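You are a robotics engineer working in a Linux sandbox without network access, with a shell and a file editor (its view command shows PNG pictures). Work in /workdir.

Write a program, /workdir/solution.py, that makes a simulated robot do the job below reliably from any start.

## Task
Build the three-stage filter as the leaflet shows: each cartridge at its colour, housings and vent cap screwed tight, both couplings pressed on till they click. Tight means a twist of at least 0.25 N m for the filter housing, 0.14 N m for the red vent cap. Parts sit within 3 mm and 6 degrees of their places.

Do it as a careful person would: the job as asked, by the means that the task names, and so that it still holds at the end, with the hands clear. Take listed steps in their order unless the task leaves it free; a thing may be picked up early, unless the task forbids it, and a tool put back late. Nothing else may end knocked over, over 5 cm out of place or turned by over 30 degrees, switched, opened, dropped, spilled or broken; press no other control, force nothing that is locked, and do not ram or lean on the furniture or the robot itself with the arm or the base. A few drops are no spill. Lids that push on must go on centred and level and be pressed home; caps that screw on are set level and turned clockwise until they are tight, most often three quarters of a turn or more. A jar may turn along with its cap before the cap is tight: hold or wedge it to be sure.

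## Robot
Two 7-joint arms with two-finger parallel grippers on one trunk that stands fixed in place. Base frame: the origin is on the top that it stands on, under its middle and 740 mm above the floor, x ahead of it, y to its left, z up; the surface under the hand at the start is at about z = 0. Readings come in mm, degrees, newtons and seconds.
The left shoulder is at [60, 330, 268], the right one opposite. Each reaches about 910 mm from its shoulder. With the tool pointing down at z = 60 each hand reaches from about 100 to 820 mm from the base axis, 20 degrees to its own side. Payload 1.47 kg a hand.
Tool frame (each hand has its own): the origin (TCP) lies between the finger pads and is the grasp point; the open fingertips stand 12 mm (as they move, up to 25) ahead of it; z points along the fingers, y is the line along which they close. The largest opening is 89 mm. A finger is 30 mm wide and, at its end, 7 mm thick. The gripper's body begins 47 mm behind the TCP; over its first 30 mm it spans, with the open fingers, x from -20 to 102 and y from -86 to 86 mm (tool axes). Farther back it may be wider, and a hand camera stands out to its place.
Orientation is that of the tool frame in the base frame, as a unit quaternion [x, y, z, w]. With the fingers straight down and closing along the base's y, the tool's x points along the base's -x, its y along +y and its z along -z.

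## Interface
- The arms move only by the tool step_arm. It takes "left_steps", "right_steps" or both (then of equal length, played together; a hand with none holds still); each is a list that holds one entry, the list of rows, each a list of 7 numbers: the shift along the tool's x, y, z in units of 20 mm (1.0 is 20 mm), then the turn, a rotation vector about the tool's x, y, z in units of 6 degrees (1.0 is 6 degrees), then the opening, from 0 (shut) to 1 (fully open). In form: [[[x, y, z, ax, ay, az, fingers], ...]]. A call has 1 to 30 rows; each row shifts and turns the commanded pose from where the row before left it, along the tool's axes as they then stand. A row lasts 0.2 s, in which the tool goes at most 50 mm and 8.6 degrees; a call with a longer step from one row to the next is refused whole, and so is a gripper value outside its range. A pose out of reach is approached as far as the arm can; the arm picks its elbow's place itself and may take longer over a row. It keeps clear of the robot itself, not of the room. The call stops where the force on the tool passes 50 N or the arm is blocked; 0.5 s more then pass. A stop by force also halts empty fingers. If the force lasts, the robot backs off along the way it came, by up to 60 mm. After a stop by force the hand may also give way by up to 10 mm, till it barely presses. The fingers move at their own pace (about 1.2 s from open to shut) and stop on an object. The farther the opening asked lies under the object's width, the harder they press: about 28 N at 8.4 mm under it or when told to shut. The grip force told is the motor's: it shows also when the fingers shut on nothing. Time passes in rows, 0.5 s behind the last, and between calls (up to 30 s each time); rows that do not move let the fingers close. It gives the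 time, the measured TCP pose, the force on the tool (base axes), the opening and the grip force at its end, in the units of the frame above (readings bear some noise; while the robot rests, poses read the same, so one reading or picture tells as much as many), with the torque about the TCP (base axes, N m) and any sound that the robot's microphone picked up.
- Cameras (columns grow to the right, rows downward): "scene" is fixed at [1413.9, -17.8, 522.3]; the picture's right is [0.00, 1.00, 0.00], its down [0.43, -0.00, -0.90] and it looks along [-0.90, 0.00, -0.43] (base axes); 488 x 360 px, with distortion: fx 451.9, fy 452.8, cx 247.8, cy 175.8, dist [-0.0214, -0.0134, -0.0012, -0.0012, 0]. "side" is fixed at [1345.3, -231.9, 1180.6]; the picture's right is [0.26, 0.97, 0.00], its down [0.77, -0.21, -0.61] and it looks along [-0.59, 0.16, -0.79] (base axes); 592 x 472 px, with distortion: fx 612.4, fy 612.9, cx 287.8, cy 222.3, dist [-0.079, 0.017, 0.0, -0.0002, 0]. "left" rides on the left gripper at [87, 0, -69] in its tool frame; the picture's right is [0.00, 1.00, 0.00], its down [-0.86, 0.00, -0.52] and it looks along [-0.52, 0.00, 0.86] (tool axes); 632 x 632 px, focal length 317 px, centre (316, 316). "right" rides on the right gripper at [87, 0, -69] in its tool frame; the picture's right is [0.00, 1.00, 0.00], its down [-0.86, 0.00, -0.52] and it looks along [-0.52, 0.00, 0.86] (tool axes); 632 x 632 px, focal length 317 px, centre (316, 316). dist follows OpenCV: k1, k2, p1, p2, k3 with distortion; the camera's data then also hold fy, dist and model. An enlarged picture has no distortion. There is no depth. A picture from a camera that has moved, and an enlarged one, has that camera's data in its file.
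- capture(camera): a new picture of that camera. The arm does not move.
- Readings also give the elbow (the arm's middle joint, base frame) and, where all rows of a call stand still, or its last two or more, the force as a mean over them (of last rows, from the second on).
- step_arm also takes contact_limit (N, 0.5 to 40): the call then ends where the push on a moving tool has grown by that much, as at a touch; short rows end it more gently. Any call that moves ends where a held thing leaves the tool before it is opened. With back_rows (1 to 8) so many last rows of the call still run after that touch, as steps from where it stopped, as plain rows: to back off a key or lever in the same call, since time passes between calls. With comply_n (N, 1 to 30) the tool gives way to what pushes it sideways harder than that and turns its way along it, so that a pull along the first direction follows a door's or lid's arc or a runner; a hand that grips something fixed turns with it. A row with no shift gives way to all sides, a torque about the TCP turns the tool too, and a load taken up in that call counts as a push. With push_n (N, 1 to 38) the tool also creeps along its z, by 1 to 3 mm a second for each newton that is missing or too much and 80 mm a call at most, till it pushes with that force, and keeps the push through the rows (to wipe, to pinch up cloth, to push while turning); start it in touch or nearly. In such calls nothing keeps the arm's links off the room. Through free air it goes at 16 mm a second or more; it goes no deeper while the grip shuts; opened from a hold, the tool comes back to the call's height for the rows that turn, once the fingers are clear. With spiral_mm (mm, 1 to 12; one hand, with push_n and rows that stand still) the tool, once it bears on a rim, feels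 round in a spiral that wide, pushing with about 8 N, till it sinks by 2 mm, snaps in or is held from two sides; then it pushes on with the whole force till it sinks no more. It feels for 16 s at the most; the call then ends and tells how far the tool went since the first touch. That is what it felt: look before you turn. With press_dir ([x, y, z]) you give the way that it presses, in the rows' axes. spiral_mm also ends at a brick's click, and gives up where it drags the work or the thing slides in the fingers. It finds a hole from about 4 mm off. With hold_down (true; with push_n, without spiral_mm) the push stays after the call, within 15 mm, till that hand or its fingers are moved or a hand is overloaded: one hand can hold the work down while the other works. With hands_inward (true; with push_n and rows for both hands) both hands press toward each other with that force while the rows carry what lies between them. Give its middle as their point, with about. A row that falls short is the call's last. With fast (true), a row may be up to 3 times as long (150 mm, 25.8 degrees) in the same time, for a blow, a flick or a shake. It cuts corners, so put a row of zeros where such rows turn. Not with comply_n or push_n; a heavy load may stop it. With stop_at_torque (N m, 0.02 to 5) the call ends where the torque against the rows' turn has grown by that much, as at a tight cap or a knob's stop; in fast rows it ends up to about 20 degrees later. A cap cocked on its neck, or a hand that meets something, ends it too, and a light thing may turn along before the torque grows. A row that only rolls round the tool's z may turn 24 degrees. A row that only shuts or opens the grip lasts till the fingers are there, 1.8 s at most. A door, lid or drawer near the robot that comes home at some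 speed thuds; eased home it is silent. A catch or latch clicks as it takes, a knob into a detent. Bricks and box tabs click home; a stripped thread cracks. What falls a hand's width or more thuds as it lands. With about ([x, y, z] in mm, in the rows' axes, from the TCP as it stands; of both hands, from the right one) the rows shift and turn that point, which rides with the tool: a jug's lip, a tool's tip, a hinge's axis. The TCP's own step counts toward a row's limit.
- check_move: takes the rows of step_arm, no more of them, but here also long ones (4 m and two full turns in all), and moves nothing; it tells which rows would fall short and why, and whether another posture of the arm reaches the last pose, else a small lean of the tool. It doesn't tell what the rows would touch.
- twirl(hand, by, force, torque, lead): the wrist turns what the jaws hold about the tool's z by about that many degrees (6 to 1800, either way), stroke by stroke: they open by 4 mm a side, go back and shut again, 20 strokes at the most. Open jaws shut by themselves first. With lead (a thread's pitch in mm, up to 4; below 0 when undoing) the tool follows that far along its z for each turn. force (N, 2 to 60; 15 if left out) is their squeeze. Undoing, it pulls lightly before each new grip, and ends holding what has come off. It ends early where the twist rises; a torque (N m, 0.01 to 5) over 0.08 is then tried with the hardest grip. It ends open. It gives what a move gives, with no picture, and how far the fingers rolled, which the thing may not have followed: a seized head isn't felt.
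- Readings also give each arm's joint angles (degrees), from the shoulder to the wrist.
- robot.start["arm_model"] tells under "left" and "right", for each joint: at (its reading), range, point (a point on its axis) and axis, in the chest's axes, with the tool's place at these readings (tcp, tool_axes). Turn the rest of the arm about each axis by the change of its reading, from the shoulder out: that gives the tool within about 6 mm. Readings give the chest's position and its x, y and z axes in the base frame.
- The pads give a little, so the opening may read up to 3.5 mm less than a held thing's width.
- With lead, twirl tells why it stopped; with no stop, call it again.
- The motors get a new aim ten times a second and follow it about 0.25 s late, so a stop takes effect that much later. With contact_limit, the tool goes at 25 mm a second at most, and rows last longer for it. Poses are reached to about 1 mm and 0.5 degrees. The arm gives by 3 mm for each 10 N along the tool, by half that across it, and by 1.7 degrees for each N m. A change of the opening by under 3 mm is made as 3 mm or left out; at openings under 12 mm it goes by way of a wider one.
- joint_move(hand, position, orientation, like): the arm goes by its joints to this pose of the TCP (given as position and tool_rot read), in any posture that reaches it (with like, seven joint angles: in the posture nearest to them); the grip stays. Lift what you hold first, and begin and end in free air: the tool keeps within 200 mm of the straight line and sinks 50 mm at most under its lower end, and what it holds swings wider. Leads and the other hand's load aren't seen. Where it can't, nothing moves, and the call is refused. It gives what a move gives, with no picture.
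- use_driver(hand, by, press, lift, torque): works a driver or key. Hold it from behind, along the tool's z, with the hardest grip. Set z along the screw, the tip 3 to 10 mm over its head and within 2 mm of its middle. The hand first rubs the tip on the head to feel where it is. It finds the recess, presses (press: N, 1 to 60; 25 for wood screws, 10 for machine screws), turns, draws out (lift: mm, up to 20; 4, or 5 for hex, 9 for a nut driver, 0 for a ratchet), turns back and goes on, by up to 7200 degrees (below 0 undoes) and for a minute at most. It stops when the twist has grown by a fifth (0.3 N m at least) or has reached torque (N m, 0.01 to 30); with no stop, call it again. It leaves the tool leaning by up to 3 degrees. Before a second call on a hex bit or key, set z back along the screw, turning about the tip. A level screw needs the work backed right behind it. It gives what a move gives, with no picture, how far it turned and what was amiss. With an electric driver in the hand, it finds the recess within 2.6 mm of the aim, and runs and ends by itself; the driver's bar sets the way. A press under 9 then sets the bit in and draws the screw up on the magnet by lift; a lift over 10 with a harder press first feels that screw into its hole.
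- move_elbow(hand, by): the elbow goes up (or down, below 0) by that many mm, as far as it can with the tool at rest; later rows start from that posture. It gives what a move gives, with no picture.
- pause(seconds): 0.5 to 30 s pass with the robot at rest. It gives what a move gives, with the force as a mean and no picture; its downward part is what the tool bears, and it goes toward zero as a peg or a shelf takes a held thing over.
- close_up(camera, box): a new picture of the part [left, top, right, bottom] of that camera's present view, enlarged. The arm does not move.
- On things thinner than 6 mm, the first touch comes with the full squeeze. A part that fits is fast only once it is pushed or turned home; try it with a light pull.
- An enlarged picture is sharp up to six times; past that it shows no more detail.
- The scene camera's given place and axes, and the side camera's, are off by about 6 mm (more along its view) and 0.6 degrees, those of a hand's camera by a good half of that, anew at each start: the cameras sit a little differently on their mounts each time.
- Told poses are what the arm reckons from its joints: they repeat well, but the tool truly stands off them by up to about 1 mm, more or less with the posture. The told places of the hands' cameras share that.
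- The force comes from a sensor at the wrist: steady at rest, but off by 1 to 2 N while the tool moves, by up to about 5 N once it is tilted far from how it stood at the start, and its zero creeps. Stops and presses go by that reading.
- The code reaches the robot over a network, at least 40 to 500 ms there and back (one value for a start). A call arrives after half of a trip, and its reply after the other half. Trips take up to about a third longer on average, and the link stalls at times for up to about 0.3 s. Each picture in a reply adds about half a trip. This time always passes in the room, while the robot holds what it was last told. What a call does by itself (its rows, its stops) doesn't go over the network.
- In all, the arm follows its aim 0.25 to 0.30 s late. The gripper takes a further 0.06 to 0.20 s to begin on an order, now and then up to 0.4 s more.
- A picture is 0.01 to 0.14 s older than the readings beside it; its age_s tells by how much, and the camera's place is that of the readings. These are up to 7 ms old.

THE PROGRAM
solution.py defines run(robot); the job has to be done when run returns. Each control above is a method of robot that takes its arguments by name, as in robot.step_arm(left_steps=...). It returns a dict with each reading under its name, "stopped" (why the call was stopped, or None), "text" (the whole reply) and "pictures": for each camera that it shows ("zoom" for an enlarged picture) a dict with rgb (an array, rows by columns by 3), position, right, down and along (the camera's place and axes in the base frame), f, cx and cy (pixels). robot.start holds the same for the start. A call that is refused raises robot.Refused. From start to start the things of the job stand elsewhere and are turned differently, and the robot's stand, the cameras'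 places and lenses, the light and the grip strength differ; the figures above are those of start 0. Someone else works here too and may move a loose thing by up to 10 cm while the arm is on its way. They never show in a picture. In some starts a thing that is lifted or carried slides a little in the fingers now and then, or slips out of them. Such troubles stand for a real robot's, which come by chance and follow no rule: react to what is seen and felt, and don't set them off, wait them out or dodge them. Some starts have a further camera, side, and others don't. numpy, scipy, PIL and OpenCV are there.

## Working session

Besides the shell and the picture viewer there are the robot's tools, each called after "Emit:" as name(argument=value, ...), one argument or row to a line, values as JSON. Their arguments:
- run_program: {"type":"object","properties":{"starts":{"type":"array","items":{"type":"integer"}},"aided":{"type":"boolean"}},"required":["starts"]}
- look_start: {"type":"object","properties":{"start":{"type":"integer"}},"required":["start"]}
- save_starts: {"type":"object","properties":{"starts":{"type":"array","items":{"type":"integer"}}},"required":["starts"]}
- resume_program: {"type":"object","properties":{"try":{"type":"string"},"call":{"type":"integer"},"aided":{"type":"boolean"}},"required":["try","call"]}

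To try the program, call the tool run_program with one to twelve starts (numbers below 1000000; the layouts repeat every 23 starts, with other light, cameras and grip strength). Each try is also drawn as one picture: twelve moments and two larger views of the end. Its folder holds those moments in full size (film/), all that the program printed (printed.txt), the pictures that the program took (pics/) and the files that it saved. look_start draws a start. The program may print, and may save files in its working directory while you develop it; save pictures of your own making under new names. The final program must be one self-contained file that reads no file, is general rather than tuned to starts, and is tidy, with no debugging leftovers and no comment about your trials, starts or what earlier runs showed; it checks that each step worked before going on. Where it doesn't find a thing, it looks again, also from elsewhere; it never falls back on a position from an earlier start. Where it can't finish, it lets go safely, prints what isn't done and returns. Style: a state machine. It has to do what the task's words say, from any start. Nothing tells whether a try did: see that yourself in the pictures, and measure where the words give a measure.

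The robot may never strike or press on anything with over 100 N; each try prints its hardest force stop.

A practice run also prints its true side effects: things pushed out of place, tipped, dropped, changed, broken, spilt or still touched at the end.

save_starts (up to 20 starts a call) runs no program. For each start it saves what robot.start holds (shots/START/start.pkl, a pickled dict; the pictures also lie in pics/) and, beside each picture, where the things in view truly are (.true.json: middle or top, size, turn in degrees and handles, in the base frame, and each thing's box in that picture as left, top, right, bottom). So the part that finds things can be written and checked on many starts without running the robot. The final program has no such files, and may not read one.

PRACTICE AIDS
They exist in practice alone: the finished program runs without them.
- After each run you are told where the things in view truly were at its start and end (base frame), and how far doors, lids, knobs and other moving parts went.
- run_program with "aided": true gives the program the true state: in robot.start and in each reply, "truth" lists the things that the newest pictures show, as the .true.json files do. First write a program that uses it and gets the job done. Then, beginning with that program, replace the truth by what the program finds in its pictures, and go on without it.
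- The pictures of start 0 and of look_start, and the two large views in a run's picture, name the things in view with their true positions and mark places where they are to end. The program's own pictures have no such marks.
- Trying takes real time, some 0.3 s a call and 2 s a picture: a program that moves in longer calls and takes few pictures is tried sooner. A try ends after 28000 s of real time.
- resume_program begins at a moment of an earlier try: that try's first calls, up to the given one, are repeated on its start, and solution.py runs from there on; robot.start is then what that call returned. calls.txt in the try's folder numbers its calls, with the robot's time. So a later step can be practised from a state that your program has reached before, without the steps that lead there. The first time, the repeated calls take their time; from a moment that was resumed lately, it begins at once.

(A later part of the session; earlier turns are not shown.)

```bash
cd /workdir && wc -l src/*.py tmp/z_debug.py && cat src/a_geometry.py src/b_robot.py src/c_arm.py
```

```text
  188 src/a_geometry.py
  169 src/b_robot.py
  197 src/c_arm.py
  243 src/d_vision.py
  166 src/e_things.py
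  104 src/f_scene.py
  267 src/g_plan.py
  460 src/h_job.py
   72 tmp/z_debug.py
 1866 total
"""Builds the three-stage filter.

The program is a state machine (class Job, at the end). It rests on a model of the
table top that is found and kept up to date with the hand cameras, and on a planner
that chooses hand, grasp and path within that model. Units are mm, degrees and N.
"""
import itertools
from collections import namedtuple

import cv2
import numpy as np
from scipy.ndimage import gaussian_filter1d
from scipy.optimize import least_squares
from scipy.spatial.transform import Rotation


class Setback(Exception):
    """A step didn't work; the job looks again and repeats it."""


# ---------------------------------------------------------------- geometry

UP = np.array([0.0, 0.0, 1.0])


def length(v):
    return np.sqrt(np.einsum("...i,...i", v, v))


def unit(v):
    return v / np.maximum(length(v), 1e-9)[..., None]


def angle(a, b):
    return np.degrees(np.arccos(np.clip((unit(a) * unit(b)).sum(-1), -1, 1)))


def heading(degrees):
    """The level unit vector with that bearing."""
    a = np.radians(degrees)
    return np.stack([np.cos(a), np.sin(a), 0 * a], -1)


def bearing(v):
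    return np.degrees(np.arctan2(v[..., 1], v[..., 0]))


def level(v):
    return v * [1, 1, 0]


def turn(axis, degrees=1.0):
    """The rotation by that many degrees times the length of the axis."""
    return Rotation.from_rotvec(np.radians(degrees) * np.asarray(axis, float)).as_matrix()


def turn_onto(a, b):
    """The shortest rotation that takes direction a to direction b."""
    return turn(unit(np.cross(a, b)), angle(a, b))


def turn_vector(matrix):
    return np.degrees(Rotation.from_matrix(matrix).as_rotvec())


def frame(z, y=None):
    """Axes, as columns, with this z and with y as near to the given one as can be."""
    z = unit(np.asarray(z, float))
    if y is None:
        y = [0, 1, 0] if abs(z[2]) > 0.7 else np.cross(UP, z)
    x = unit(np.cross(y, z))
    return np.stack([x, np.cross(z, x), z], -1)


def grid(*ranges):
    """All combinations of the values, one to a row."""
    return np.stack(np.meshgrid(*ranges, indexing="ij"), -1).reshape(-1, len(ranges))


class Pose(namedtuple("Pose", "at axes")):
    """A position with axes (the columns of a matrix)."""

    def place(self, points):
        return self.at + np.asarray(points) @ self.axes.T

    def local(self, points):
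        return (points - self.at) @ self.axes

    def then(self, inner):
        return Pose(self.place(inner.at), self.axes @ inner.axes)

    def inverse(self):
        return Pose(-self.at @ self.axes, self.axes.T)

    def shifted(self, by):
        return Pose(self.at + by, self.axes)

    def backed(self, distance):
        return self.shifted(-distance * self.axes[:, 2])

    def turned(self, matrix, about):
        return Pose(about + matrix @ (self.at - about), matrix @ self.axes)

    def toward(self, goal, share):
        swing = turn_vector(goal.axes @ self.axes.T)
        return Pose(self.at + share * (goal.at - self.at), turn(swing, share) @ self.axes)


class Solid:
    """A box or a cylinder (along its z), swollen by a skin."""

    def __init__(self, pose, half, is_round=False, skin=0.0):
        self.pose, self.half, self.is_round, self.skin = pose, np.asarray(half), is_round, skin
        self.top = pose.at[2] + np.abs(pose.axes[2]) @ (self.half[[0, 0, 1]] if is_round else self.half) + skin

    def distance(self, points):
        local = np.abs(self.pose.local(points))
        x, y, z = local[..., 0], local[..., 1], local[..., 2]
        if self.is_round:
            x, z = np.hypot(x, y) - self.half[0], z - self.half[1]
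            y = np.minimum(x, 0)
        else:
            x, y, z = x - self.half[0], y - self.half[1], z - self.half[2]
        deepest = np.maximum(np.maximum(x, y), z)
        outside = np.sqrt(np.maximum(x, 0) ** 2 + np.maximum(y, 0) ** 2 + np.maximum(z, 0) ** 2)
        return np.where(deepest > 0, outside, deepest) - self.skin

    def moved(self, pose, skin=0.0):
        return Solid(pose.then(self.pose), self.half, self.is_round, self.skin + skin)

    def ray_lengths(self, origin, rays):
        """How many times its own length each ray runs until it meets the solid."""
        half = self.half + self.skin
        start, along = self.pose.local(origin), rays @ self.pose.axes + 1e-9
        flats = slice(2, 3) if self.is_round else slice(3)
        one, other = ((k * half[-1 if self.is_round else flats] - start[flats]) / along[..., flats] for k in (-1, 1))
        enter, leave = np.minimum(one, other).max(-1), np.maximum(one, other).min(-1)
        if self.is_round:
            square = (along[..., :2] ** 2).sum(-1)
            nearest = -along[..., :2] @ start[:2] / square
            chord = np.sqrt(np.maximum(nearest**2 - (start[:2] @ start[:2] - half[0] ** 2) / square, 0))
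            enter, leave = np.maximum(enter, nearest - chord), np.minimum(leave, nearest + chord)
        return np.where((enter < leave) & (enter > 0), enter, np.inf)


class Outside:
    """All that lies farther than a margin from a solid."""

    top = np.inf

    def __init__(self, solid, margin):
        self.solid, self.margin = solid, margin

    def distance(self, points):
        return self.margin - self.solid.distance(points)


def box(pose, low, high):
    low, high = np.array(low, float), np.array(high, float)
    return Solid(Pose(pose.place((low + high) / 2), pose.axes), (high - low) / 2)


def cylinder(start, end, radius, skin=0.0):
    start, end = np.array(start, float), np.array(end, float)
    pose = Pose((start + end) / 2, frame(end - start))
    return Solid(pose, [radius, length(end - start) / 2], True, skin)


def capsule(start, end, radius):
    return cylinder(start, end, 0.0, radius)


def ray_lengths(origin, rays, solids):
    return np.min([solid.ray_lengths(origin, rays) for solid in solids], 0)


def clearance(points, radii, solids, enough=60.0):
    """For each set of balls (points: sets by balls by 3), its least gap to the solids, up to enough."""
    middle = points.mean(1)
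    spread = (length(points - middle[:, None]) + radii).max(1)
    gap = np.full(len(points), enough)
    for solid in solids:
        near = solid.distance(middle) - spread < gap
        if near.any():
            gap[near] = np.minimum(gap[near], (solid.distance(points[near]) - radii).min(1))
    return gap


# ---------------------------------------------------------------- the robot's build

UPPER_ARM = np.array([52.5, 0.0, 293.0])
FOREARM = np.array([-77.5, 0.0, 342.5])
WRIST_TO_TCP = np.array([-76.0, 0.0, 246.8])
TOOL_FLIP = np.diag([-1.0, -1.0, 1.0])
JOINT_LOW = np.array([-172, -113, -172, 3, -172, -85, -172.0])
JOINT_HIGH = np.array([172, 115, 172, 176, 172, 150, 172.0])
JOINT_WEIGHT = np.array([1.0, 1.0, 0.8, 0.8, 0.6, 0.6, 0.4])
FULL_OPENING = 89.0
LEAST_GAP, TRAVEL_GAP, ROOM = 1.5, 25.0, 30.0

WORLD = Pose(np.zeros(3), np.eye(3))
TABLE = box(WORLD, [-3000, -3000, -500], [3000, 3000, 0])
MAST = [
    cylinder([0, 0, 0], [0, 0, 45], 47),
    cylinder([0, 0, 45], [0, 0, 100], 40),
    box(WORLD, [-80, -27, 85], [75, 27, 107]),
    cylinder([-77, 0, 85], [-77, 0, 124], 33),
    capsule([-3, 0, 100], [-186, 0, 800], 20),
    capsule([-170, 0, 850], [-170, 0, 1100], 100),
]
PEDESTALS = [
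    solid
    for y in (-330, 330)
    for solid in (cylinder([60, y, 0], [60, y, 14], 66), cylinder([60, y, 0], [60, y, 200], 50),
                  capsule([60, y, 220], [60, y, 275], 57), box(WORLD, [-55, y - 35, 0], [60, y + 35, 90]))
]


def about_z(a):
    c, s, o = np.cos(a), np.sin(a), np.zeros_like(a)
    return np.stack([c, -s, o, s, c, o, o, o, o + 1], -1).reshape(a.shape + (3, 3))


def about_y(a):
    c, s, o = np.cos(a), np.sin(a), np.zeros_like(a)
    return np.stack([c, o, s, o, o + 1, o, -s, o, c], -1).reshape(a.shape + (3, 3))


def fingertip(opening):
    """How far the fingertips stand ahead of the TCP."""
    return np.sqrt(55.0**2 - (opening / 2 - 8.9) ** 2) - 30.0


def hand_balls(opening):
    """The hand as balls in the tool frame, one to a row: x, y, z, radius."""
    y, tip = opening / 2, fingertip(opening)
    across = np.linspace(-15.5, 15.5, 5)
    pivot = np.array([0, y + 11, tip - 45, 9])
    corner = np.array([0, np.interp(opening, [0, 25, 57, 89], [47, 57, 70, 80]),
                       np.interp(opening, [0, 25, 57, 89], [-46, -49, -57, -71]), 10])
    side = np.vstack([
        grid(across, [y, y + 7], tip - np.array([0, 7, 15, 26, 38]), [0]),
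        grid([-7.8, 0, 7.8], [y + 16], tip - np.array([7, 14, 23, 33]), [0]),
        np.linspace(pivot, corner, 5),
        np.linspace(corner, [0, 50, -85, 12], 4)[1:],
        np.linspace([0, y + 3, tip - 50, 14], [0, 22, -70, 15], 3),
        grid([-12, 12], [13, 38], [-62], [15]),
        grid([0], [22], [-85, -108, -130], [35]),
    ])
    middle = np.array([
        [92, 0, -83, 22], [70, 0, -95, 14], [50, 0, -108, 16], [-42, 0, -100, 25],
        [0, 0, -165, 45], [0, 0, -205, 45], [0, 0, -250, 48],
    ])
    return np.vstack([side, side * [1, -1, 1, 1], middle])


class Linkage:
    """Kinematics of one arm. Joint angles come in rows, so that many are handled at once."""

    def __init__(self, side):
        flip = -1 if side == "left" else 1
        self.shoulder = np.array([60.0, -330.0 * flip, 268.0])
        self.sign = np.array([flip, 1, flip, 1, flip, 1, flip])

    def chain(self, joints):
        """The axes after each joint, and the places of elbow, wrist and TCP."""
        angles = np.radians(joints * self.sign)
        axes = [about_z(angles[..., 0])]
        for i in range(1, 7):
            axes.append(axes[-1] @ (about_y if i % 2 else about_z)(angles[..., i]))
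        elbow = self.shoulder + axes[2] @ UPPER_ARM
        wrist = elbow + axes[3] @ FOREARM
        return axes, elbow, wrist, wrist + axes[5] @ WRIST_TO_TCP

    def tool(self, joints):
        axes, _, _, tcp = self.chain(joints)
        return Pose(tcp, axes[6] @ TOOL_FLIP)

    def jacobian(self, joints):
        """The TCP's speed (in units of 300 mm) and turn rate for each joint's rate."""
        axes, elbow, wrist, tcp = self.chain(joints)
        pivots = [self.shoulder] * 3 + [elbow, wrist, wrist, tcp]
        columns = []
        for i, pivot in enumerate(pivots):
            axis = axes[i][..., 1 if i % 2 else 2] * self.sign[i]
            columns.append(np.concatenate([np.cross(axis, tcp - pivot) / 300, axis], -1))
        return np.stack(columns, -1)

    def follow(self, joints, goal):
        """The postures that a short straight move leads to, and which of them arrive."""
        for _ in range(6):
            now = self.tool(joints)
            swing = np.radians(turn_vector(goal.axes @ np.swapaxes(now.axes, -1, -2)))
            error = np.concatenate([(goal.at - now.at) / 300, swing], -1)
            if length(error).max() < 0.001:
                break
            jacobian = self.jacobian(joints)
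            back = np.swapaxes(jacobian, -1, -2)
            step = back @ np.linalg.solve(jacobian @ back + 1e-4 * np.eye(6), error[..., None])
            joints = joints + np.clip(np.degrees(step[..., 0]), -20, 20)
        return joints, (length(error) < 0.001) & self.allowed(joints)

    @staticmethod
    def allowed(joints):
        return ((joints > JOINT_LOW) & (joints < JOINT_HIGH)).all(-1)

    def postures(self, goal):
        """Postures that reach a pose: those for each whole degree of the last joint."""
        a7 = np.radians(np.arange(JOINT_LOW[6], JOINT_HIGH[6]))
        hand = goal.axes @ TOOL_FLIP @ about_z(-a7)
        reach = np.einsum("nji,nj->ni", hand, goal.at - hand @ WRIST_TO_TCP - self.shoulder)
        upper, fore = length(UPPER_ARM), length(FOREARM)
        bend = (length(reach) ** 2 - upper**2 - fore**2) / (2 * upper * fore)
        a4 = (np.arccos(np.clip(bend, -1, 1)) + np.arctan2(UPPER_ARM[0], UPPER_ARM[2])
              - np.arctan2(FOREARM[0], FOREARM[2]))
        arm = about_y(-a4) @ UPPER_ARM + FOREARM
        sine = -reach[:, 1] / arm[:, 0]
        good = (np.abs(bend) < 0.998) & (np.abs(sine) < 1)
        a7, hand, reach, a4, arm, sine = (v[good] for v in (a7, hand, reach, a4, arm, sine))
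        found = []
        for a5 in (np.arcsin(sine), np.pi - np.arcsin(sine)):
            a6 = np.arctan2(arm[:, 0] * np.cos(a5), arm[:, 2]) - np.arctan2(reach[:, 0], reach[:, 2])
            m = hand @ about_y(-a6) @ about_z(-a5) @ about_y(-a4)
            for k in (1, -1):
                found.append(np.stack([
                    np.arctan2(k * m[:, 1, 2], k * m[:, 0, 2]), k * np.arccos(np.clip(m[:, 2, 2], -1, 1)),
                    np.arctan2(k * m[:, 2, 1], -k * m[:, 2, 0]), a4, a5, a6, a7], 1))
        middle = (JOINT_LOW + JOINT_HIGH) / 2
        joints = (np.degrees(np.vstack(found)) * self.sign - middle + 180) % 360 - 180 + middle
        return joints[self.allowed(joints)]

    def strain(self, joints):
        """How awkward postures are: elbow low, arm twisted, joints near their ends."""
        elbow = self.chain(joints)[1]
        room = np.minimum(joints - JOINT_LOW, JOINT_HIGH - joints)
        twist = np.abs(joints[..., 2]) + np.abs(joints[..., 4]) + np.maximum(np.abs(joints[..., 0]) - 90, 0)
        return (570 - elbow[..., 2]) / 200 + twist / 120 + (np.maximum(22 - room, 0) ** 2).sum(-1) / 300

    def link_balls(self, joints):
        """Upper arm, forearm and wrist as balls: their middles for each posture, and their radii."""
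        axes, elbow, wrist, _ = self.chain(joints)
        side = 72.0 * self.sign[0]
        middles = [self.shoulder + axes[1] @ spot
                   for spot in ([0, side, 0], [0, side, 55], [0, side, 105], [0, 0, 135], [0, 0, 200])]
        middles.append(elbow)
        middles += [wrist - axes[3] @ [0, 0, back] for back in (300.0, 240.0, 180.0, 120.0, 60.0, 0.0)]
        middles.append(wrist + axes[5] @ [-40.0, 0, 0])
        return np.stack(middles, -2), np.array([58, 58, 58, 64, 70, 95, 70, 55, 52, 58, 70, 70, 55.0])

    def solids(self, joints):
        """The arm as an obstacle for the other one."""
        tool = self.tool(joints)
        links = [Solid(Pose(middle, np.eye(3)), np.zeros(3), skin=radius + 4)
                 for middle, radius in zip(*self.link_balls(joints))]
        return links + [capsule(tool.place([0, 0, -60]), tool.place([0, 0, -200]), 115)]


# ---------------------------------------------------------------- moving an arm

class Arm:
    """One arm with its hand: readings, straight moves and paths round obstacles."""

    def __init__(self, robot, side, readings):
        self.robot, self.side, self.readings = robot, side, readings
        self.linkage, self.bias = Linkage(side), np.zeros(len(LIKELY_BIAS))
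        self.aim = self.pose
        self.asked = FULL_OPENING
        self.load, self.has_clicked = np.zeros((0, 4)), False
        self.random = np.random.default_rng(0)
        first = View(readings["pictures"][side], self.bias, [])
        self.lens, self.focal, self.picture_size = self.pose.inverse().then(first.told), first.focal, first.size

    @property
    def pose(self):
        axes = Rotation.from_quat(self.readings[self.side + "_tool_rot"]).as_matrix()
        return Pose(self.readings[self.side + "_position"] + self.bias[6:], axes)

    @property
    def joints(self):
        return np.array(self.readings[self.side + "_joint angles"])

    @property
    def opening(self):
        return self.readings[self.side + "_opening"]

    @property
    def is_empty(self):
        return self.opening < 3

    @property
    def force(self):
        return np.array(self.readings[self.side + "_contact_force"])

    def call(self, control, **arguments):
        try:
            reply = getattr(self.robot, control)(**arguments)
        except self.robot.Refused as refusal:
            raise Setback(f"{control} was refused: {refusal}")
        self.readings.update(reply)
        self.has_clicked |= "heard: snap" in reply["text"]
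        return reply

    def play(self, rows, **options):
        """Plays rows; returns why they were stopped, or None."""
        for first in range(0, len(rows), 30):
            part = [[float(v) for v in row] + [self.asked / FULL_OPENING] for row in rows[first:first + 30]]
            reply = self.call("step_arm", **{self.side + "_steps": [part]}, **options)
            if reply["stopped"] or "out of reach" in reply["text"]:
                self.aim = self.pose
                return reply["stopped"] or "out of reach"
        return None

    def glide(self, goal, pace=20.0, **options):
        """Goes straight to a pose, pace mm to a row; returns why it was stopped, or None."""
        shift, swing = goal.at - self.aim.at, turn_vector(self.aim.axes.T @ goal.axes)
        count = int(max(length(shift) / pace, length(swing) / min(pace, 7.0))) + 1
        rows = [np.r_[shift @ self.aim.axes @ turn(swing, i / count) / 20, swing / 6] / count
                for i in range(count)]
        start, self.aim = self.aim, goal
        stopped = self.play(rows, **options)
        if stopped and "lies on the row's line" in stopped and length(shift) > 0.5:
            self.aim = start.toward(goal, (self.pose.at - start.at) @ shift / (shift @ shift))
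        return stopped

    def go(self, goal, pace=20.0, **options):
        stopped = self.glide(goal, pace, **options)
        if stopped:
            raise Setback(f"the {self.side} hand was stopped: {stopped}")

    def settle(self, goal, pace=10.0, **options):
        """Goes to a pose close by, making up for it if the arm is off by more than it scatters."""
        self.go(goal, pace, **options)
        miss = self.pose.at - goal.at
        if length(miss) > 0.9:
            self.aim = goal.shifted(0.8 * miss)
            self.go(goal)

    def rise(self, height, pace=12.0):
        self.go(self.aim.shifted(UP * height), pace)

    def look(self, target=None, span=None):
        """A view from the hand's camera: all of it, or enlarged to a span round a target."""
        self.call("pause", seconds=0.5)
        if target is None:
            picture = self.call("capture", camera=self.side)["pictures"][self.side]
        else:
            local = self.pose.then(self.lens).local(target)
            half = np.clip(self.focal * span / 2 / max(local[2], 1), 55, self.picture_size.min() / 2)
            middle = self.picture_size / 2 + self.focal * local[:2] / max(local[2], 1)
            middle = np.clip(middle, half, self.picture_size - half)
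            part = [int(v) for v in (*(middle - half), *(middle + half))]
            picture = self.call("close_up", camera=self.side, box=part)["pictures"]["zoom"]
        return View(picture, self.bias, hand_solids(self.pose, self.opening) + MAST + PEDESTALS)

    def jaws(self, opening):
        self.asked = float(np.clip(opening, 0, FULL_OPENING))
        self.play([np.zeros(6)])

    def swing(self, joints):
        goal = self.linkage.tool(joints)
        reply = self.call("joint_move", hand=self.side, position=goal.at.tolist(), like=joints.tolist(),
                          orientation=Rotation.from_matrix(goal.axes).as_quat().tolist())
        self.aim = self.pose if reply["stopped"] else goal.shifted(self.bias[6:])
        if reply["stopped"]:
            raise Setback(f"the {self.side} arm was stopped: {reply['stopped']}")

    def link_gaps(self, joints, balls, solids):
        """For each posture, the least gap from the links to the solids and to the hand's balls."""
        links, radii = self.linkage.link_balls(joints)
        tool = self.linkage.tool(joints)
        upper_arm = (links[:, :7] - tool.at[:, None]) @ tool.axes
        own = length(balls[:, None, :3] - upper_arm[:, None]) - balls[:, 3, None] - radii[:7]
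        tall = [solid for solid in solids if solid.top > (links[..., 2] - radii).min() - ROOM]
        return np.min([own.min((1, 2)), clearance(links, radii, tall, ROOM),
                       clearance(links[:, 8:], radii[8:], PEDESTALS, ROOM)], 0)

    def gaps(self, joints, balls, solids):
        """For each posture, the least gap that the arm and the hand's balls leave."""
        tool = self.linkage.tool(joints)
        points = tool.at[:, None] + balls[:, :3] @ np.swapaxes(tool.axes, 1, 2)
        return np.minimum(clearance(points, balls[:, 3], solids + PEDESTALS, ROOM), self.link_gaps(joints, balls, solids))

    def travel(self, goal, solids):
        """Goes by the joints to a posture, on a path that keeps away from the solids."""
        balls = np.vstack([hand_balls(self.opening), self.load])
        ends = np.array([self.joints, goal])
        end_gaps = self.gaps(ends, balls, solids)

        def is_free(a, b):
            way = np.linspace(a, b, int(length((b - a) * JOINT_WEIGHT) / 2) + 2)
            from_ends = length((way[:, None] - ends) * JOINT_WEIGHT)
            needed = np.minimum((end_gaps - 2 + 0.3 * from_ends).min(1), TRAVEL_GAP)
            return all((self.gaps(way[i::4], balls, solids) > needed[i::4]).all()
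                       for i in range(min(4, len(way))))

        path = self.find_path(ends[0], goal, is_free)
        for a, b in zip(path, path[1:]):
            count = int(np.abs((b - a) * JOINT_WEIGHT).max() / 40) + 1
            for joints in np.linspace(a, b, count + 1)[1:]:
                self.swing(joints)

    def find_path(self, start, goal, is_free):
        """Grows paths from both ends through random postures until two of them meet."""
        if is_free(start, goal):
            return [start, goal]
        trees, found = ([[start]], [[goal]]), []
        for attempt in range(600):
            if found and attempt > 60 or len(found) > 4:
                break
            ours, theirs = trees[attempt % 2], trees[1 - attempt % 2]
            spot = start + (goal - start) * self.random.random()
            raised = self.linkage.tool(spot).shifted(UP * self.random.uniform(0, 250))
            spot = self.linkage.follow(spot, raised)[0] + self.random.normal(0, 4 + attempt / 8, 7)
            spot = np.clip(spot, JOINT_LOW + 3, JOINT_HIGH - 3)
            branch = min(ours, key=lambda path: length((path[-1] - spot) * JOINT_WEIGHT))
            if not is_free(branch[-1], spot):
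                continue
            ours.append(branch + [spot])
            for other in (theirs[0], min(theirs, key=lambda path: length((path[-1] - spot) * JOINT_WEIGHT))):
                if is_free(spot, other[-1]):
                    path = ours[-1] + other[::-1]
                    found.append(path[::-1] if attempt % 2 else path)
                    break
        if not found:
            raise Setback(f"the {self.side} arm finds no free path")
        path = min(found, key=lambda path: length(np.diff(path, axis=0) * JOINT_WEIGHT).sum())
        for i in range(len(path) - 2, 0, -1):
            if is_free(path[i - 1], path[i + 1]):
                del path[i]
        return path

    def posture_for(self, poses, balls, solids, near=None):
        """The easiest posture at the first pose from which straight moves lead through the
        others, with its cost; None if there is none."""
        starts = self.linkage.postures(poses[0])
        hands = np.array([pose.place(balls[:, :3]) for pose in poses])
        if not len(starts) or clearance(hands, balls[:, 3], solids + PEDESTALS, ROOM).min() < LEAST_GAP:
            return None
        cost = self.linkage.strain(starts)
        if near is not None:
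            cost = cost + length((starts - near) * JOINT_WEIGHT) / 150
        order = np.argsort(cost)
        order = np.r_[order[:24:4], order[24::12]][:20]
        starts, cost = starts[order], cost[order]
        joints = starts
        for pose in poses:
            joints, good = self.linkage.follow(joints, pose)
            good &= self.link_gaps(joints, balls, solids) > LEAST_GAP
            if not good.any():
                return None
            starts, cost, joints = starts[good], cost[good], joints[good]
        return starts[0], cost[0]
```

```bash
cd /workdir && cat src/h_job.py
```

```text
# ---------------------------------------------------------------- the job

SURVEY = [((300, 190, 590), (90, 170, 0)), ((470, 230, 590), (450, 200, 0)),
          ((640, 230, 540), (800, 180, 0)), ((420, 500, 560), (430, 430, 0))]
UNKNOWN = box(WORLD, [230, -900, 0], [1200, 900, 290])
CLUTTER = box(WORLD, [-300, -900, 0], [1200, 900, 62])
FEELERS = [np.zeros(3)] + [r * heading(a) for r, step in ((1.2, 60), (2.4, 45)) for a in range(0, 360, step)]
MOST_SETBACKS = 8


class Job:
    """The state machine. Each state is a method that returns the next one."""

    def __init__(self, robot):
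        readings = dict(robot.start)
        self.arms = [Arm(robot, side, readings) for side in ("left", "right")]
        self.scene = Scene()
        self.planner = Planner(self.scene, self.arms)
        self.views, self.is_calibrated, self.setbacks = [], False, 0
        self.part = self.seat = self.transfer = self.stop = self.in_hand = None

    def run(self):
        state = self.raise_arms
        while state:
            try:
                state = state()
            except Setback as setback:
                print(f"{state.__name__}: {setback}")
                self.setbacks += 1
                state = self.recover

    # ---- shared moves

    def obstacles(self):
        """What a travelling arm keeps away from: also the layer in which loose things may have been moved."""
        solids = self.scene.solids(self.part if self.in_hand else None)
        return solids + [CLUTTER if self.scene.leaflet.pose else UNKNOWN]

    def start(self, reach, what):
        """Takes an arm to the first pose of a reach, with the other arm out of its way."""
        if not reach:
            raise Setback(f"no arm can {what}")
        self.arm = arm = reach.arm
        other = self.planner.other(arm)
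        last = arm.linkage.follow(reach.posture, reach.poses[-1])[0]
        parking = self.planner.parking(other, np.vstack([np.linspace(arm.joints, reach.posture, 6), last]))
        if parking is not None:
            other.travel(parking, self.obstacles() + arm.linkage.solids(arm.joints))
        arm.travel(reach.posture, self.obstacles() + other.linkage.solids(other.joints))
        if not self.in_hand and abs(arm.opening - reach.opening) > 2:
            arm.jaws(reach.opening)
        return arm

    def find_again(self, views, errors):
        """Corrects the part's pose; if it isn't there any more, it counts as missing."""
        if not self.scene.measure(self.part, views, errors, (8, 4, 2, 1.2)):
            self.part.put(None)
            raise Setback(f"the {self.part.kind.name} is gone")

    def come_down(self, pose, gap=8.0):
        """Lowers the hand to a pose, feeling for what shouldn't be there."""
        arm = self.arm
        arm.go(Pose(pose.at + UP * (arm.aim.at[2] - pose.at[2]), pose.axes), 10.0)
        arm.settle(pose.shifted(UP * gap), 5.0, contact_limit=6)
        arm.go(pose, 2.0, contact_limit=6)

    def take(self, low, high):
        """Shuts the fingers on the part and lifts it."""
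        arm, part = self.arm, self.part
        arm.jaws(0)
        if not low < arm.opening < high:
            raise Setback(f"the fingers didn't get the {part.kind.name}")
        self.in_hand, part.seat, part.is_inspected = arm.pose.inverse().then(part.pose), None, False
        balls = part.kind.balls()
        arm.load = np.c_[self.in_hand.place(balls[:, :3]), balls[:, 3]]
        arm.rise(HOVER, 8.0)

    def measure_in_hand(self, errors):
        """Corrects the held part's pose in the hand; the errors are along and about the tool's axes."""
        arm, part = self.arm, self.part
        view = arm.look(arm.pose.place(self.in_hand.at), part.kind.height + 2 * part.kind.radius + 40)
        part.put(arm.pose.then(self.in_hand))
        if arm.is_empty:
            raise Setback(f"the {part.kind.name} has slipped out")
        to_base = np.kron(np.eye(2), arm.pose.axes.T)
        self.scene.measure(part, [view], np.diag(errors) @ to_base, (8, 4, 2, 1.2))
        self.in_hand = arm.pose.inverse().then(part.pose)

    def carrying_to(self, goal):
        """The tool's pose, near its present one, that puts the held part's axis on a goal's."""
        now = self.arm.pose.then(self.in_hand)
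        swing = turn_onto(now.axes[:, 2], goal.axes[:, 2])
        return self.arm.pose.turned(swing, now.at).shifted(goal.at - now.at)

    def let_go(self, opening, height):
        arm = self.arm
        self.part.put(arm.pose.then(self.in_hand))
        arm.jaws(opening)
        self.in_hand, arm.load = None, np.zeros((0, 4))
        arm.rise(height)

    # ---- states that get to know the scene

    def raise_arms(self):
        for arm in self.arms:
            arm.rise(max(330 - arm.pose.at[2], 0))
            out = level(arm.pose.at - arm.linkage.shoulder)
            arm.go(Pose(level(arm.linkage.shoulder) + unit(out) * min(length(out), 450) + UP * 420, arm.pose.axes))
        return self.survey

    def survey(self):
        self.views = []
        for arm in self.arms:
            mirror = np.array([1, np.sign(arm.linkage.shoulder[1]), 1])
            for eye, target in SURVEY:
                options = [(0.0, [viewing(eye * mirror, target * mirror, -90)])]
                reach = self.planner.either_arm(options, hand_balls(FULL_OPENING), self.obstacles(), FULL_OPENING, [arm])
                if reach:
                    self.views.append(self.start(reach, "survey the table").look())
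        scene = self.scene
        if not self.is_calibrated:
            scene.find(scene.manifold, self.views)
            if not scene.manifold.pose:
                raise Setback("the manifold isn't to be seen")
            self.fit_manifold(MANIFOLD.figures, [10, 6, 4])
        for thing in scene.things[1:]:
            if not thing.seat:
                thing.put(None)
                thing.is_inspected = False
        scene.find_missing(self.views)
        if not scene.leaflet.pose:
            raise Setback("the leaflet isn't to be seen")
        return self.look_further if self.is_calibrated else self.calibrate

    def fit_manifold(self, figures, reaches):
        """Corrects the manifold's pose and the arms' biases, so that all views agree."""
        manifold = self.scene.manifold
        self.scene.screen(self.views, manifold)
        manifold.put(adjust(figures, manifold.pose, self.views, freedom(shift=10, spin=2), reaches,
                            [arm.bias for arm in self.arms]))

    def calibrate(self):
        scene = self.scene
        for arm, spot in itertools.product(self.arms, NIPPLES.values()):
            target, views = scene.manifold.pose.place([*spot, 45]), []
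            for distance in (230, 170):
                reach = self.planner.viewpoint(target, distance, scene.manifold, views, [arm])
                if reach:
                    views.append(self.start(reach, "look at the manifold").look(target, 160))
            self.views += views
        self.fit_manifold(MANIFOLD.figures, [8, 5])
        self.fit_manifold(FITTINGS, [3, 2, 1.2, 0.8])
        self.is_calibrated = True
        for thing in scene.things[1:]:
            if thing.pose and not scene.measure(thing, self.views, freedom(shift=6, spin=3), (8, 4)):
                thing.put(None)
        scene.find_missing(self.views)
        return self.look_further

    def look_further(self):
        """Looks over the table from other places as long as a thing is missing."""
        known = np.array([thing.pose.at for thing in self.scene.things if thing.pose])
        low, high = known.min(0), known.max(0)
        for target in grid(np.linspace(low[0], high[0], 4), np.linspace(low[1], high[1], 3), [20.0]):
            if not self.scene.missing():
                break
            reach = self.planner.viewpoint(target, 380)
            if reach:
                self.views.append(self.start(reach, "look further").look())
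                self.scene.find_missing(self.views[-2:])
        if self.scene.missing():
            raise Setback("not found: " + ", ".join(thing.kind.name for thing in self.scene.missing()))
        return self.choose

    def inspect(self):
        """Finds out from close by how the part rests."""
        part, scene, views = self.part, self.scene, []
        target = part.pose.at
        for _ in range(2):
            reach = self.planner.viewpoint(target, 240, part, views)
            views.append(self.start(reach, f"look at the {part.kind.name}").look(target, 300))
        scene.find(part, views, box(Pose(level(target), np.eye(3)), [-130, -130, 0], [130, 130, 0]))
        if not part.pose:
            raise Setback(f"the {part.kind.name} is gone")
        self.find_again(views, freedom(shift=3, spin=5))
        part.is_inspected = True
        return self.choose

    # ---- states that build

    def open_seats(self):
        """The seats of the first step that isn't done."""
        done = [part.seat for part in self.scene.parts if part.is_home]
        steps = ([seat for seat in step if seat not in done] for step in ASSEMBLY)
        return next(filter(None, steps), [])

    def choose(self):
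        seats, scene = self.open_seats(), self.scene
        if not seats or self.setbacks > MOST_SETBACKS:
            return self.finish
        if scene.missing() or not self.is_calibrated:
            return self.survey
        for self.part in scene.parts:
            if self.part.seat and not self.part.is_home:
                return self.fasten
        pairs = [(part, seat) for seat in seats for part in scene.parts if part.kind is seat.kind and not part.seat]
        if seats[0].kind is RING:
            self.part, self.seat = min(pairs, key=lambda pair: scene.is_flat_on_peg(pair[0]))
            return self.tip_ring if scene.is_flat_on_peg(self.part) else self.fetch_ring
        for self.part, _ in pairs:
            if not self.part.is_inspected:
                return self.inspect
        plan = self.planner.next_transfer(pairs)
        if not plan:
            return self.roll_closer
        self.part, self.seat, self.transfer = plan
        return self.fetch

    def roll_closer(self):
        part = self.part
        part.is_inspected = False
        reach = is_lying(part.pose) and self.planner.rolling(part)
        arm = self.start(reach, f"reach the {part.kind.name}")
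        touch, end = reach.poses[-2:]
        self.come_down(touch.shifted(6 * UP))
        if arm.glide(touch.shifted(-5 * UP), 0.7, contact_limit=1.5):
            arm.glide(arm.aim.shifted(end.at - touch.at), 2.0, push_n=4, press_dir=(-UP @ touch.axes).tolist())
            part.put(part.pose.shifted((end.at - touch.at) / 2))
        arm.aim = arm.pose
        arm.rise(50, 4.0)
        self.setbacks += 1
        return self.choose

    def fetch(self):
        part, hold, pick = self.part, self.transfer.hold, self.transfer.pick
        arm = self.start(pick, f"take the {part.kind.name}")
        planned = Pose(part.pose.at, pick.poses[-1].axes @ hold.tool.axes.T)
        part.put(planned)
        view = arm.look(planned.at, part.kind.height + 100)
        if not self.scene.measure(part, [view], freedom(shift=3, spin=5)):
            part.is_inspected = False
            return self.choose
        self.come_down(part.pose.then(planned.inverse().then(pick.poses[-1])))
        self.take(hold.width - 5, hold.width + 3)
        self.stop = self.transfer.stop
        return self.set_aside if self.stop else self.set_on_seat

    def hold_now(self):
        return Hold(self.in_hand.inverse(), self.arm.opening, 0)

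    def set_aside(self):
        part, stop = self.part, self.stop
        reach = self.planner.place(self.arm, part, spins(stop), self.hold_now(), HOVER)
        arm = self.start(reach, f"put the {part.kind.name} down")
        self.measure_in_hand([2, 0.7, 3, 0.5, 4, 0.5])
        tool = self.carrying_to(stop)
        arm.go(tool.shifted(UP * 5), 8.0, contact_limit=5)
        arm.glide(tool.shifted(-1.5 * UP), 0.5, contact_limit=1.5)
        self.let_go(reach.opening + 4, HOVER)
        part.put(stop)
        return self.choose

    def set_on_seat(self):
        part, seat = self.part, self.seat
        reach = self.planner.mounting(self.arm, part, seat, self.hold_now())
        arm = self.start(reach, f"mount the {part.kind.name}")
        self.measure_in_hand([2, 0.7, 3, 0.5, 4, 0.5])
        resting = self.carrying_to(self.scene.seat_pose(seat, seat.rests))
        height = seat.meets - seat.rests
        enough = min(height / 2, 4)
        arm.go(resting.shifted(UP * (height + 30)), 8.0)
        for feeler in FEELERS:
            arm.settle(resting.shifted(feeler + UP * (height + 4)), 4.0, contact_limit=4)
            arm.glide(resting.shifted(feeler - 3 * UP), 1.2, contact_limit=3)
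            height = arm.pose.at[2] - resting.at[2]
            if height < enough:
                break
            arm.rise(3)
        else:
            raise Setback(f"the {part.kind.name} doesn't go onto its seat")
        self.let_go(reach.opening, seat.meets - seat.rests + 40)
        part.seat = seat
        return self.fasten

    def tip_ring(self):
        ring = self.part
        reach = self.planner.tip(ring)
        arm = self.start(reach, "tip a ring up")
        planned = ring.pose.at
        self.find_again([arm.look(planned, 140)], freedom(shift=4))
        pinch, rolled, shifted = (pose.shifted(ring.pose.at - planned) for pose in reach.poses[-3:])
        self.come_down(pinch, 12.0)
        arm.jaws(52)
        arm.go(rolled, 2.5)
        arm.go(shifted, 2.0)
        arm.jaws(64)
        arm.rise(HOVER, 8.0)
        toward = unit(level(shifted.at - rolled.at))
        ring.put(Pose(ring.pose.at + 11 * toward, turn(np.cross(UP, toward), RING_LEAN)))
        return self.fetch_ring

    def fetch_ring(self):
        ring = self.part
        reach = self.planner.pick_ring(ring)
        arm = self.start(reach, "take the ring")
        planned = reach.poses[-1]
        toward = unit(level(ring.pose.at - planned.at))
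        self.find_again([arm.look(ring.pose.at, 140)], freedom(shift=4, lift=0.7, lean=6))
        if self.scene.is_flat_on_peg(ring):
            raise Setback("the ring doesn't lean on its peg")
        tool = Pose(level(ring.pose.at) - RING_WALL * toward + UP * planned.at[2], planned.axes)
        self.come_down(tool.shifted(3 * UP), 14.0)
        arm.glide(tool.shifted(-UP), 0.25, contact_limit=0.8)
        self.take(4, 16)
        return self.set_ring

    def set_ring(self):
        ring, seat, arm = self.part, self.seat, self.arm
        errors = [2, 1.5, 2, 6, 6, 0.1]
        self.measure_in_hand(errors)
        reach = self.planner.mounting_ring(arm, ring, seat, self.hold_now())
        self.start(reach, "mount the ring")
        self.measure_in_hand(errors)
        tool = self.carrying_to(self.scene.seat_pose(seat, BOSS_TOP + 2.5))
        arm.go(tool.shifted(UP * 35), 8.0)
        arm.settle(tool.shifted(UP * 7), 4.0, contact_limit=3)
        arm.glide(tool.shifted(-4 * UP), 0.5, contact_limit=1.5)
        self.let_go(reach.opening, HOVER)
        ring.seat = seat
        return self.check

    def fasten(self):
        kind = self.part.kind
        if kind is RING:
            return self.press_ring
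        if kind in (CAP, HOUSING):
            return self.screw_tight
        return self.press_coupling if kind in COUPLINGS.values() else self.check

    def press_ring(self):
        ring, seat = self.part, self.part.seat
        yaws = bearing(ring.pose.axes[:, 2]) + np.array([0, 180, 30, 210, -30, 150])
        reach = self.planner.over_seat(ring, seat.ends + 2, 50, 50, yaws=yaws)
        arm = self.start(reach, "press the ring down")
        tool = reach.poses[-1]
        self.come_down(tool.shifted(UP * 18))
        arm.glide(tool.shifted(-0.5 * UP), 1.0, contact_limit=12)
        arm.rise(HOVER)
        return self.check

    def screw_tight(self):
        part, seat = self.part, self.part.seat
        width = 2 * part.kind.radius
        depth, squeeze, torque, lead = (13, 15, 0.2, 1) if part.kind is CAP else (22, 20, 0.4, 3)
        tips = seat.rests + part.kind.height / 2 - depth
        reach = self.planner.over_seat(part, tips, width, width + 14, [-25, -50, -75, -25, 25, 50, 75])
        arm = self.start(reach, f"screw the {part.kind.name} on")
        self.come_down(reach.poses[-8])
        for _ in range(6):
            reply = arm.call("twirl", hand=arm.side, by=360, force=squeeze, torque=torque, lead=lead)
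            if reply["stopped"]:
                break
        arm.aim = arm.pose
        arm.jaws(width + 14)
        arm.rise(HOVER)
        if "rose to the torque" not in (reply["stopped"] or ""):
            raise Setback(f"the {part.kind.name} didn't get tight")
        return self.check

    def press_coupling(self):
        part, seat = self.part, self.part.seat
        bottom = seat.rests - part.kind.height / 2
        reach = self.planner.over_seat(part, bottom - 5, 25, 38, [30, 60, 90])
        arm = self.start(reach, f"press the {part.kind.name} on")
        first, second = (pose.shifted(UP * 12) for pose in (reach.poses[-4], reach.poses[-1]))
        self.come_down(first)
        arm.has_clicked = False
        arm.jaws(0)
        self.push(first, 8)
        arm.jaws(38)
        sunk = first.at[2] - arm.pose.at[2]
        arm.settle(second.shifted(-sunk * UP))
        arm.jaws(0)
        self.push(second, 35)
        arm.jaws(38)
        arm.rise(HOVER)
        return self.check

    def push(self, pose, force):
        """Pushes straight down from a pose until there is a click, that force, or the end of the way."""
        arm = self.arm
        zero = arm.force[2]
        for _ in range(24):
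            if arm.has_clicked or arm.force[2] - zero > force or pose.at[2] - arm.pose.at[2] > 13:
                break
            drift = level(pose.at - arm.pose.at)
            arm.go(arm.aim.shifted(0.7 * drift - 1.5 * UP))
        arm.aim = arm.pose

    def check(self):
        part, seat = self.part, self.part.seat
        home = self.scene.seat_pose(seat, seat.ends)
        part.put(home)
        reach = self.planner.viewpoint(home.at, 200, part)
        view = self.start(reach, f"look at the {part.kind.name}").look(home.at, part.kind.height + 100)
        if not self.scene.measure(part, [view], freedom(shift=0.5, lift=8, lean=3), (10, 5, 2.5, 1.2)):
            part.seat = None
            part.put(None)
            raise Setback(f"the {part.kind.name} isn't on its seat")
        if length(part.pose.at - home.at) > 2.5 or angle(part.pose.axes[:, 2], UP) > 5.5:
            raise Setback(f"the {part.kind.name} isn't home")
        part.is_home, self.setbacks = True, 0
        return self.choose

    # ---- states that end the job or go on after a setback

    def recover(self):
        """Gets the hand off whatever it met, and empty."""
        arm, part = self.arm, self.part
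        if self.setbacks > MOST_SETBACKS + 2:
            return self.give_up
        arm.aim = arm.pose
        if self.in_hand:
            part.put(arm.pose.then(self.in_hand))
        if part and not part.seat:
            part.is_inspected = False
        if arm.is_empty or not self.in_hand:
            self.in_hand, arm.load = None, np.zeros((0, 4))
            if arm.asked < arm.opening + 2:
                arm.jaws(arm.opening + 10)
        arm.glide(arm.aim.shifted(UP * np.clip(200 - arm.pose.at[2], 20, HOVER)), 5.0, contact_limit=15)
        return self.put_back if self.in_hand else self.choose

    def put_back(self):
        for spot in self.planner.free_spots(self.part):
            for stop in self.planner.stops(self.arm, self.part, spot, self.hold_now()):
                self.stop = stop
                return self.set_aside
        return self.give_up

    def give_up(self):
        """Sets down what the hand holds on whatever lies under it."""
        arm = self.arm
        if self.in_hand:
            arm.glide(arm.pose.shifted(-arm.pose.at[2] * UP), 2.0, contact_limit=3)
            self.let_go(arm.opening + 12, HOVER)
        return self.finish

    def finish(self):
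        """Takes the hands clear, and tells what isn't done."""
        done = [part.seat for part in self.scene.parts if part.is_home]
        for seat in itertools.chain(*ASSEMBLY):
            if seat not in done:
                print(f"not done: the {seat.kind.name} at {seat.spot}")
        return None


def run(robot):
    Job(robot).run()
```

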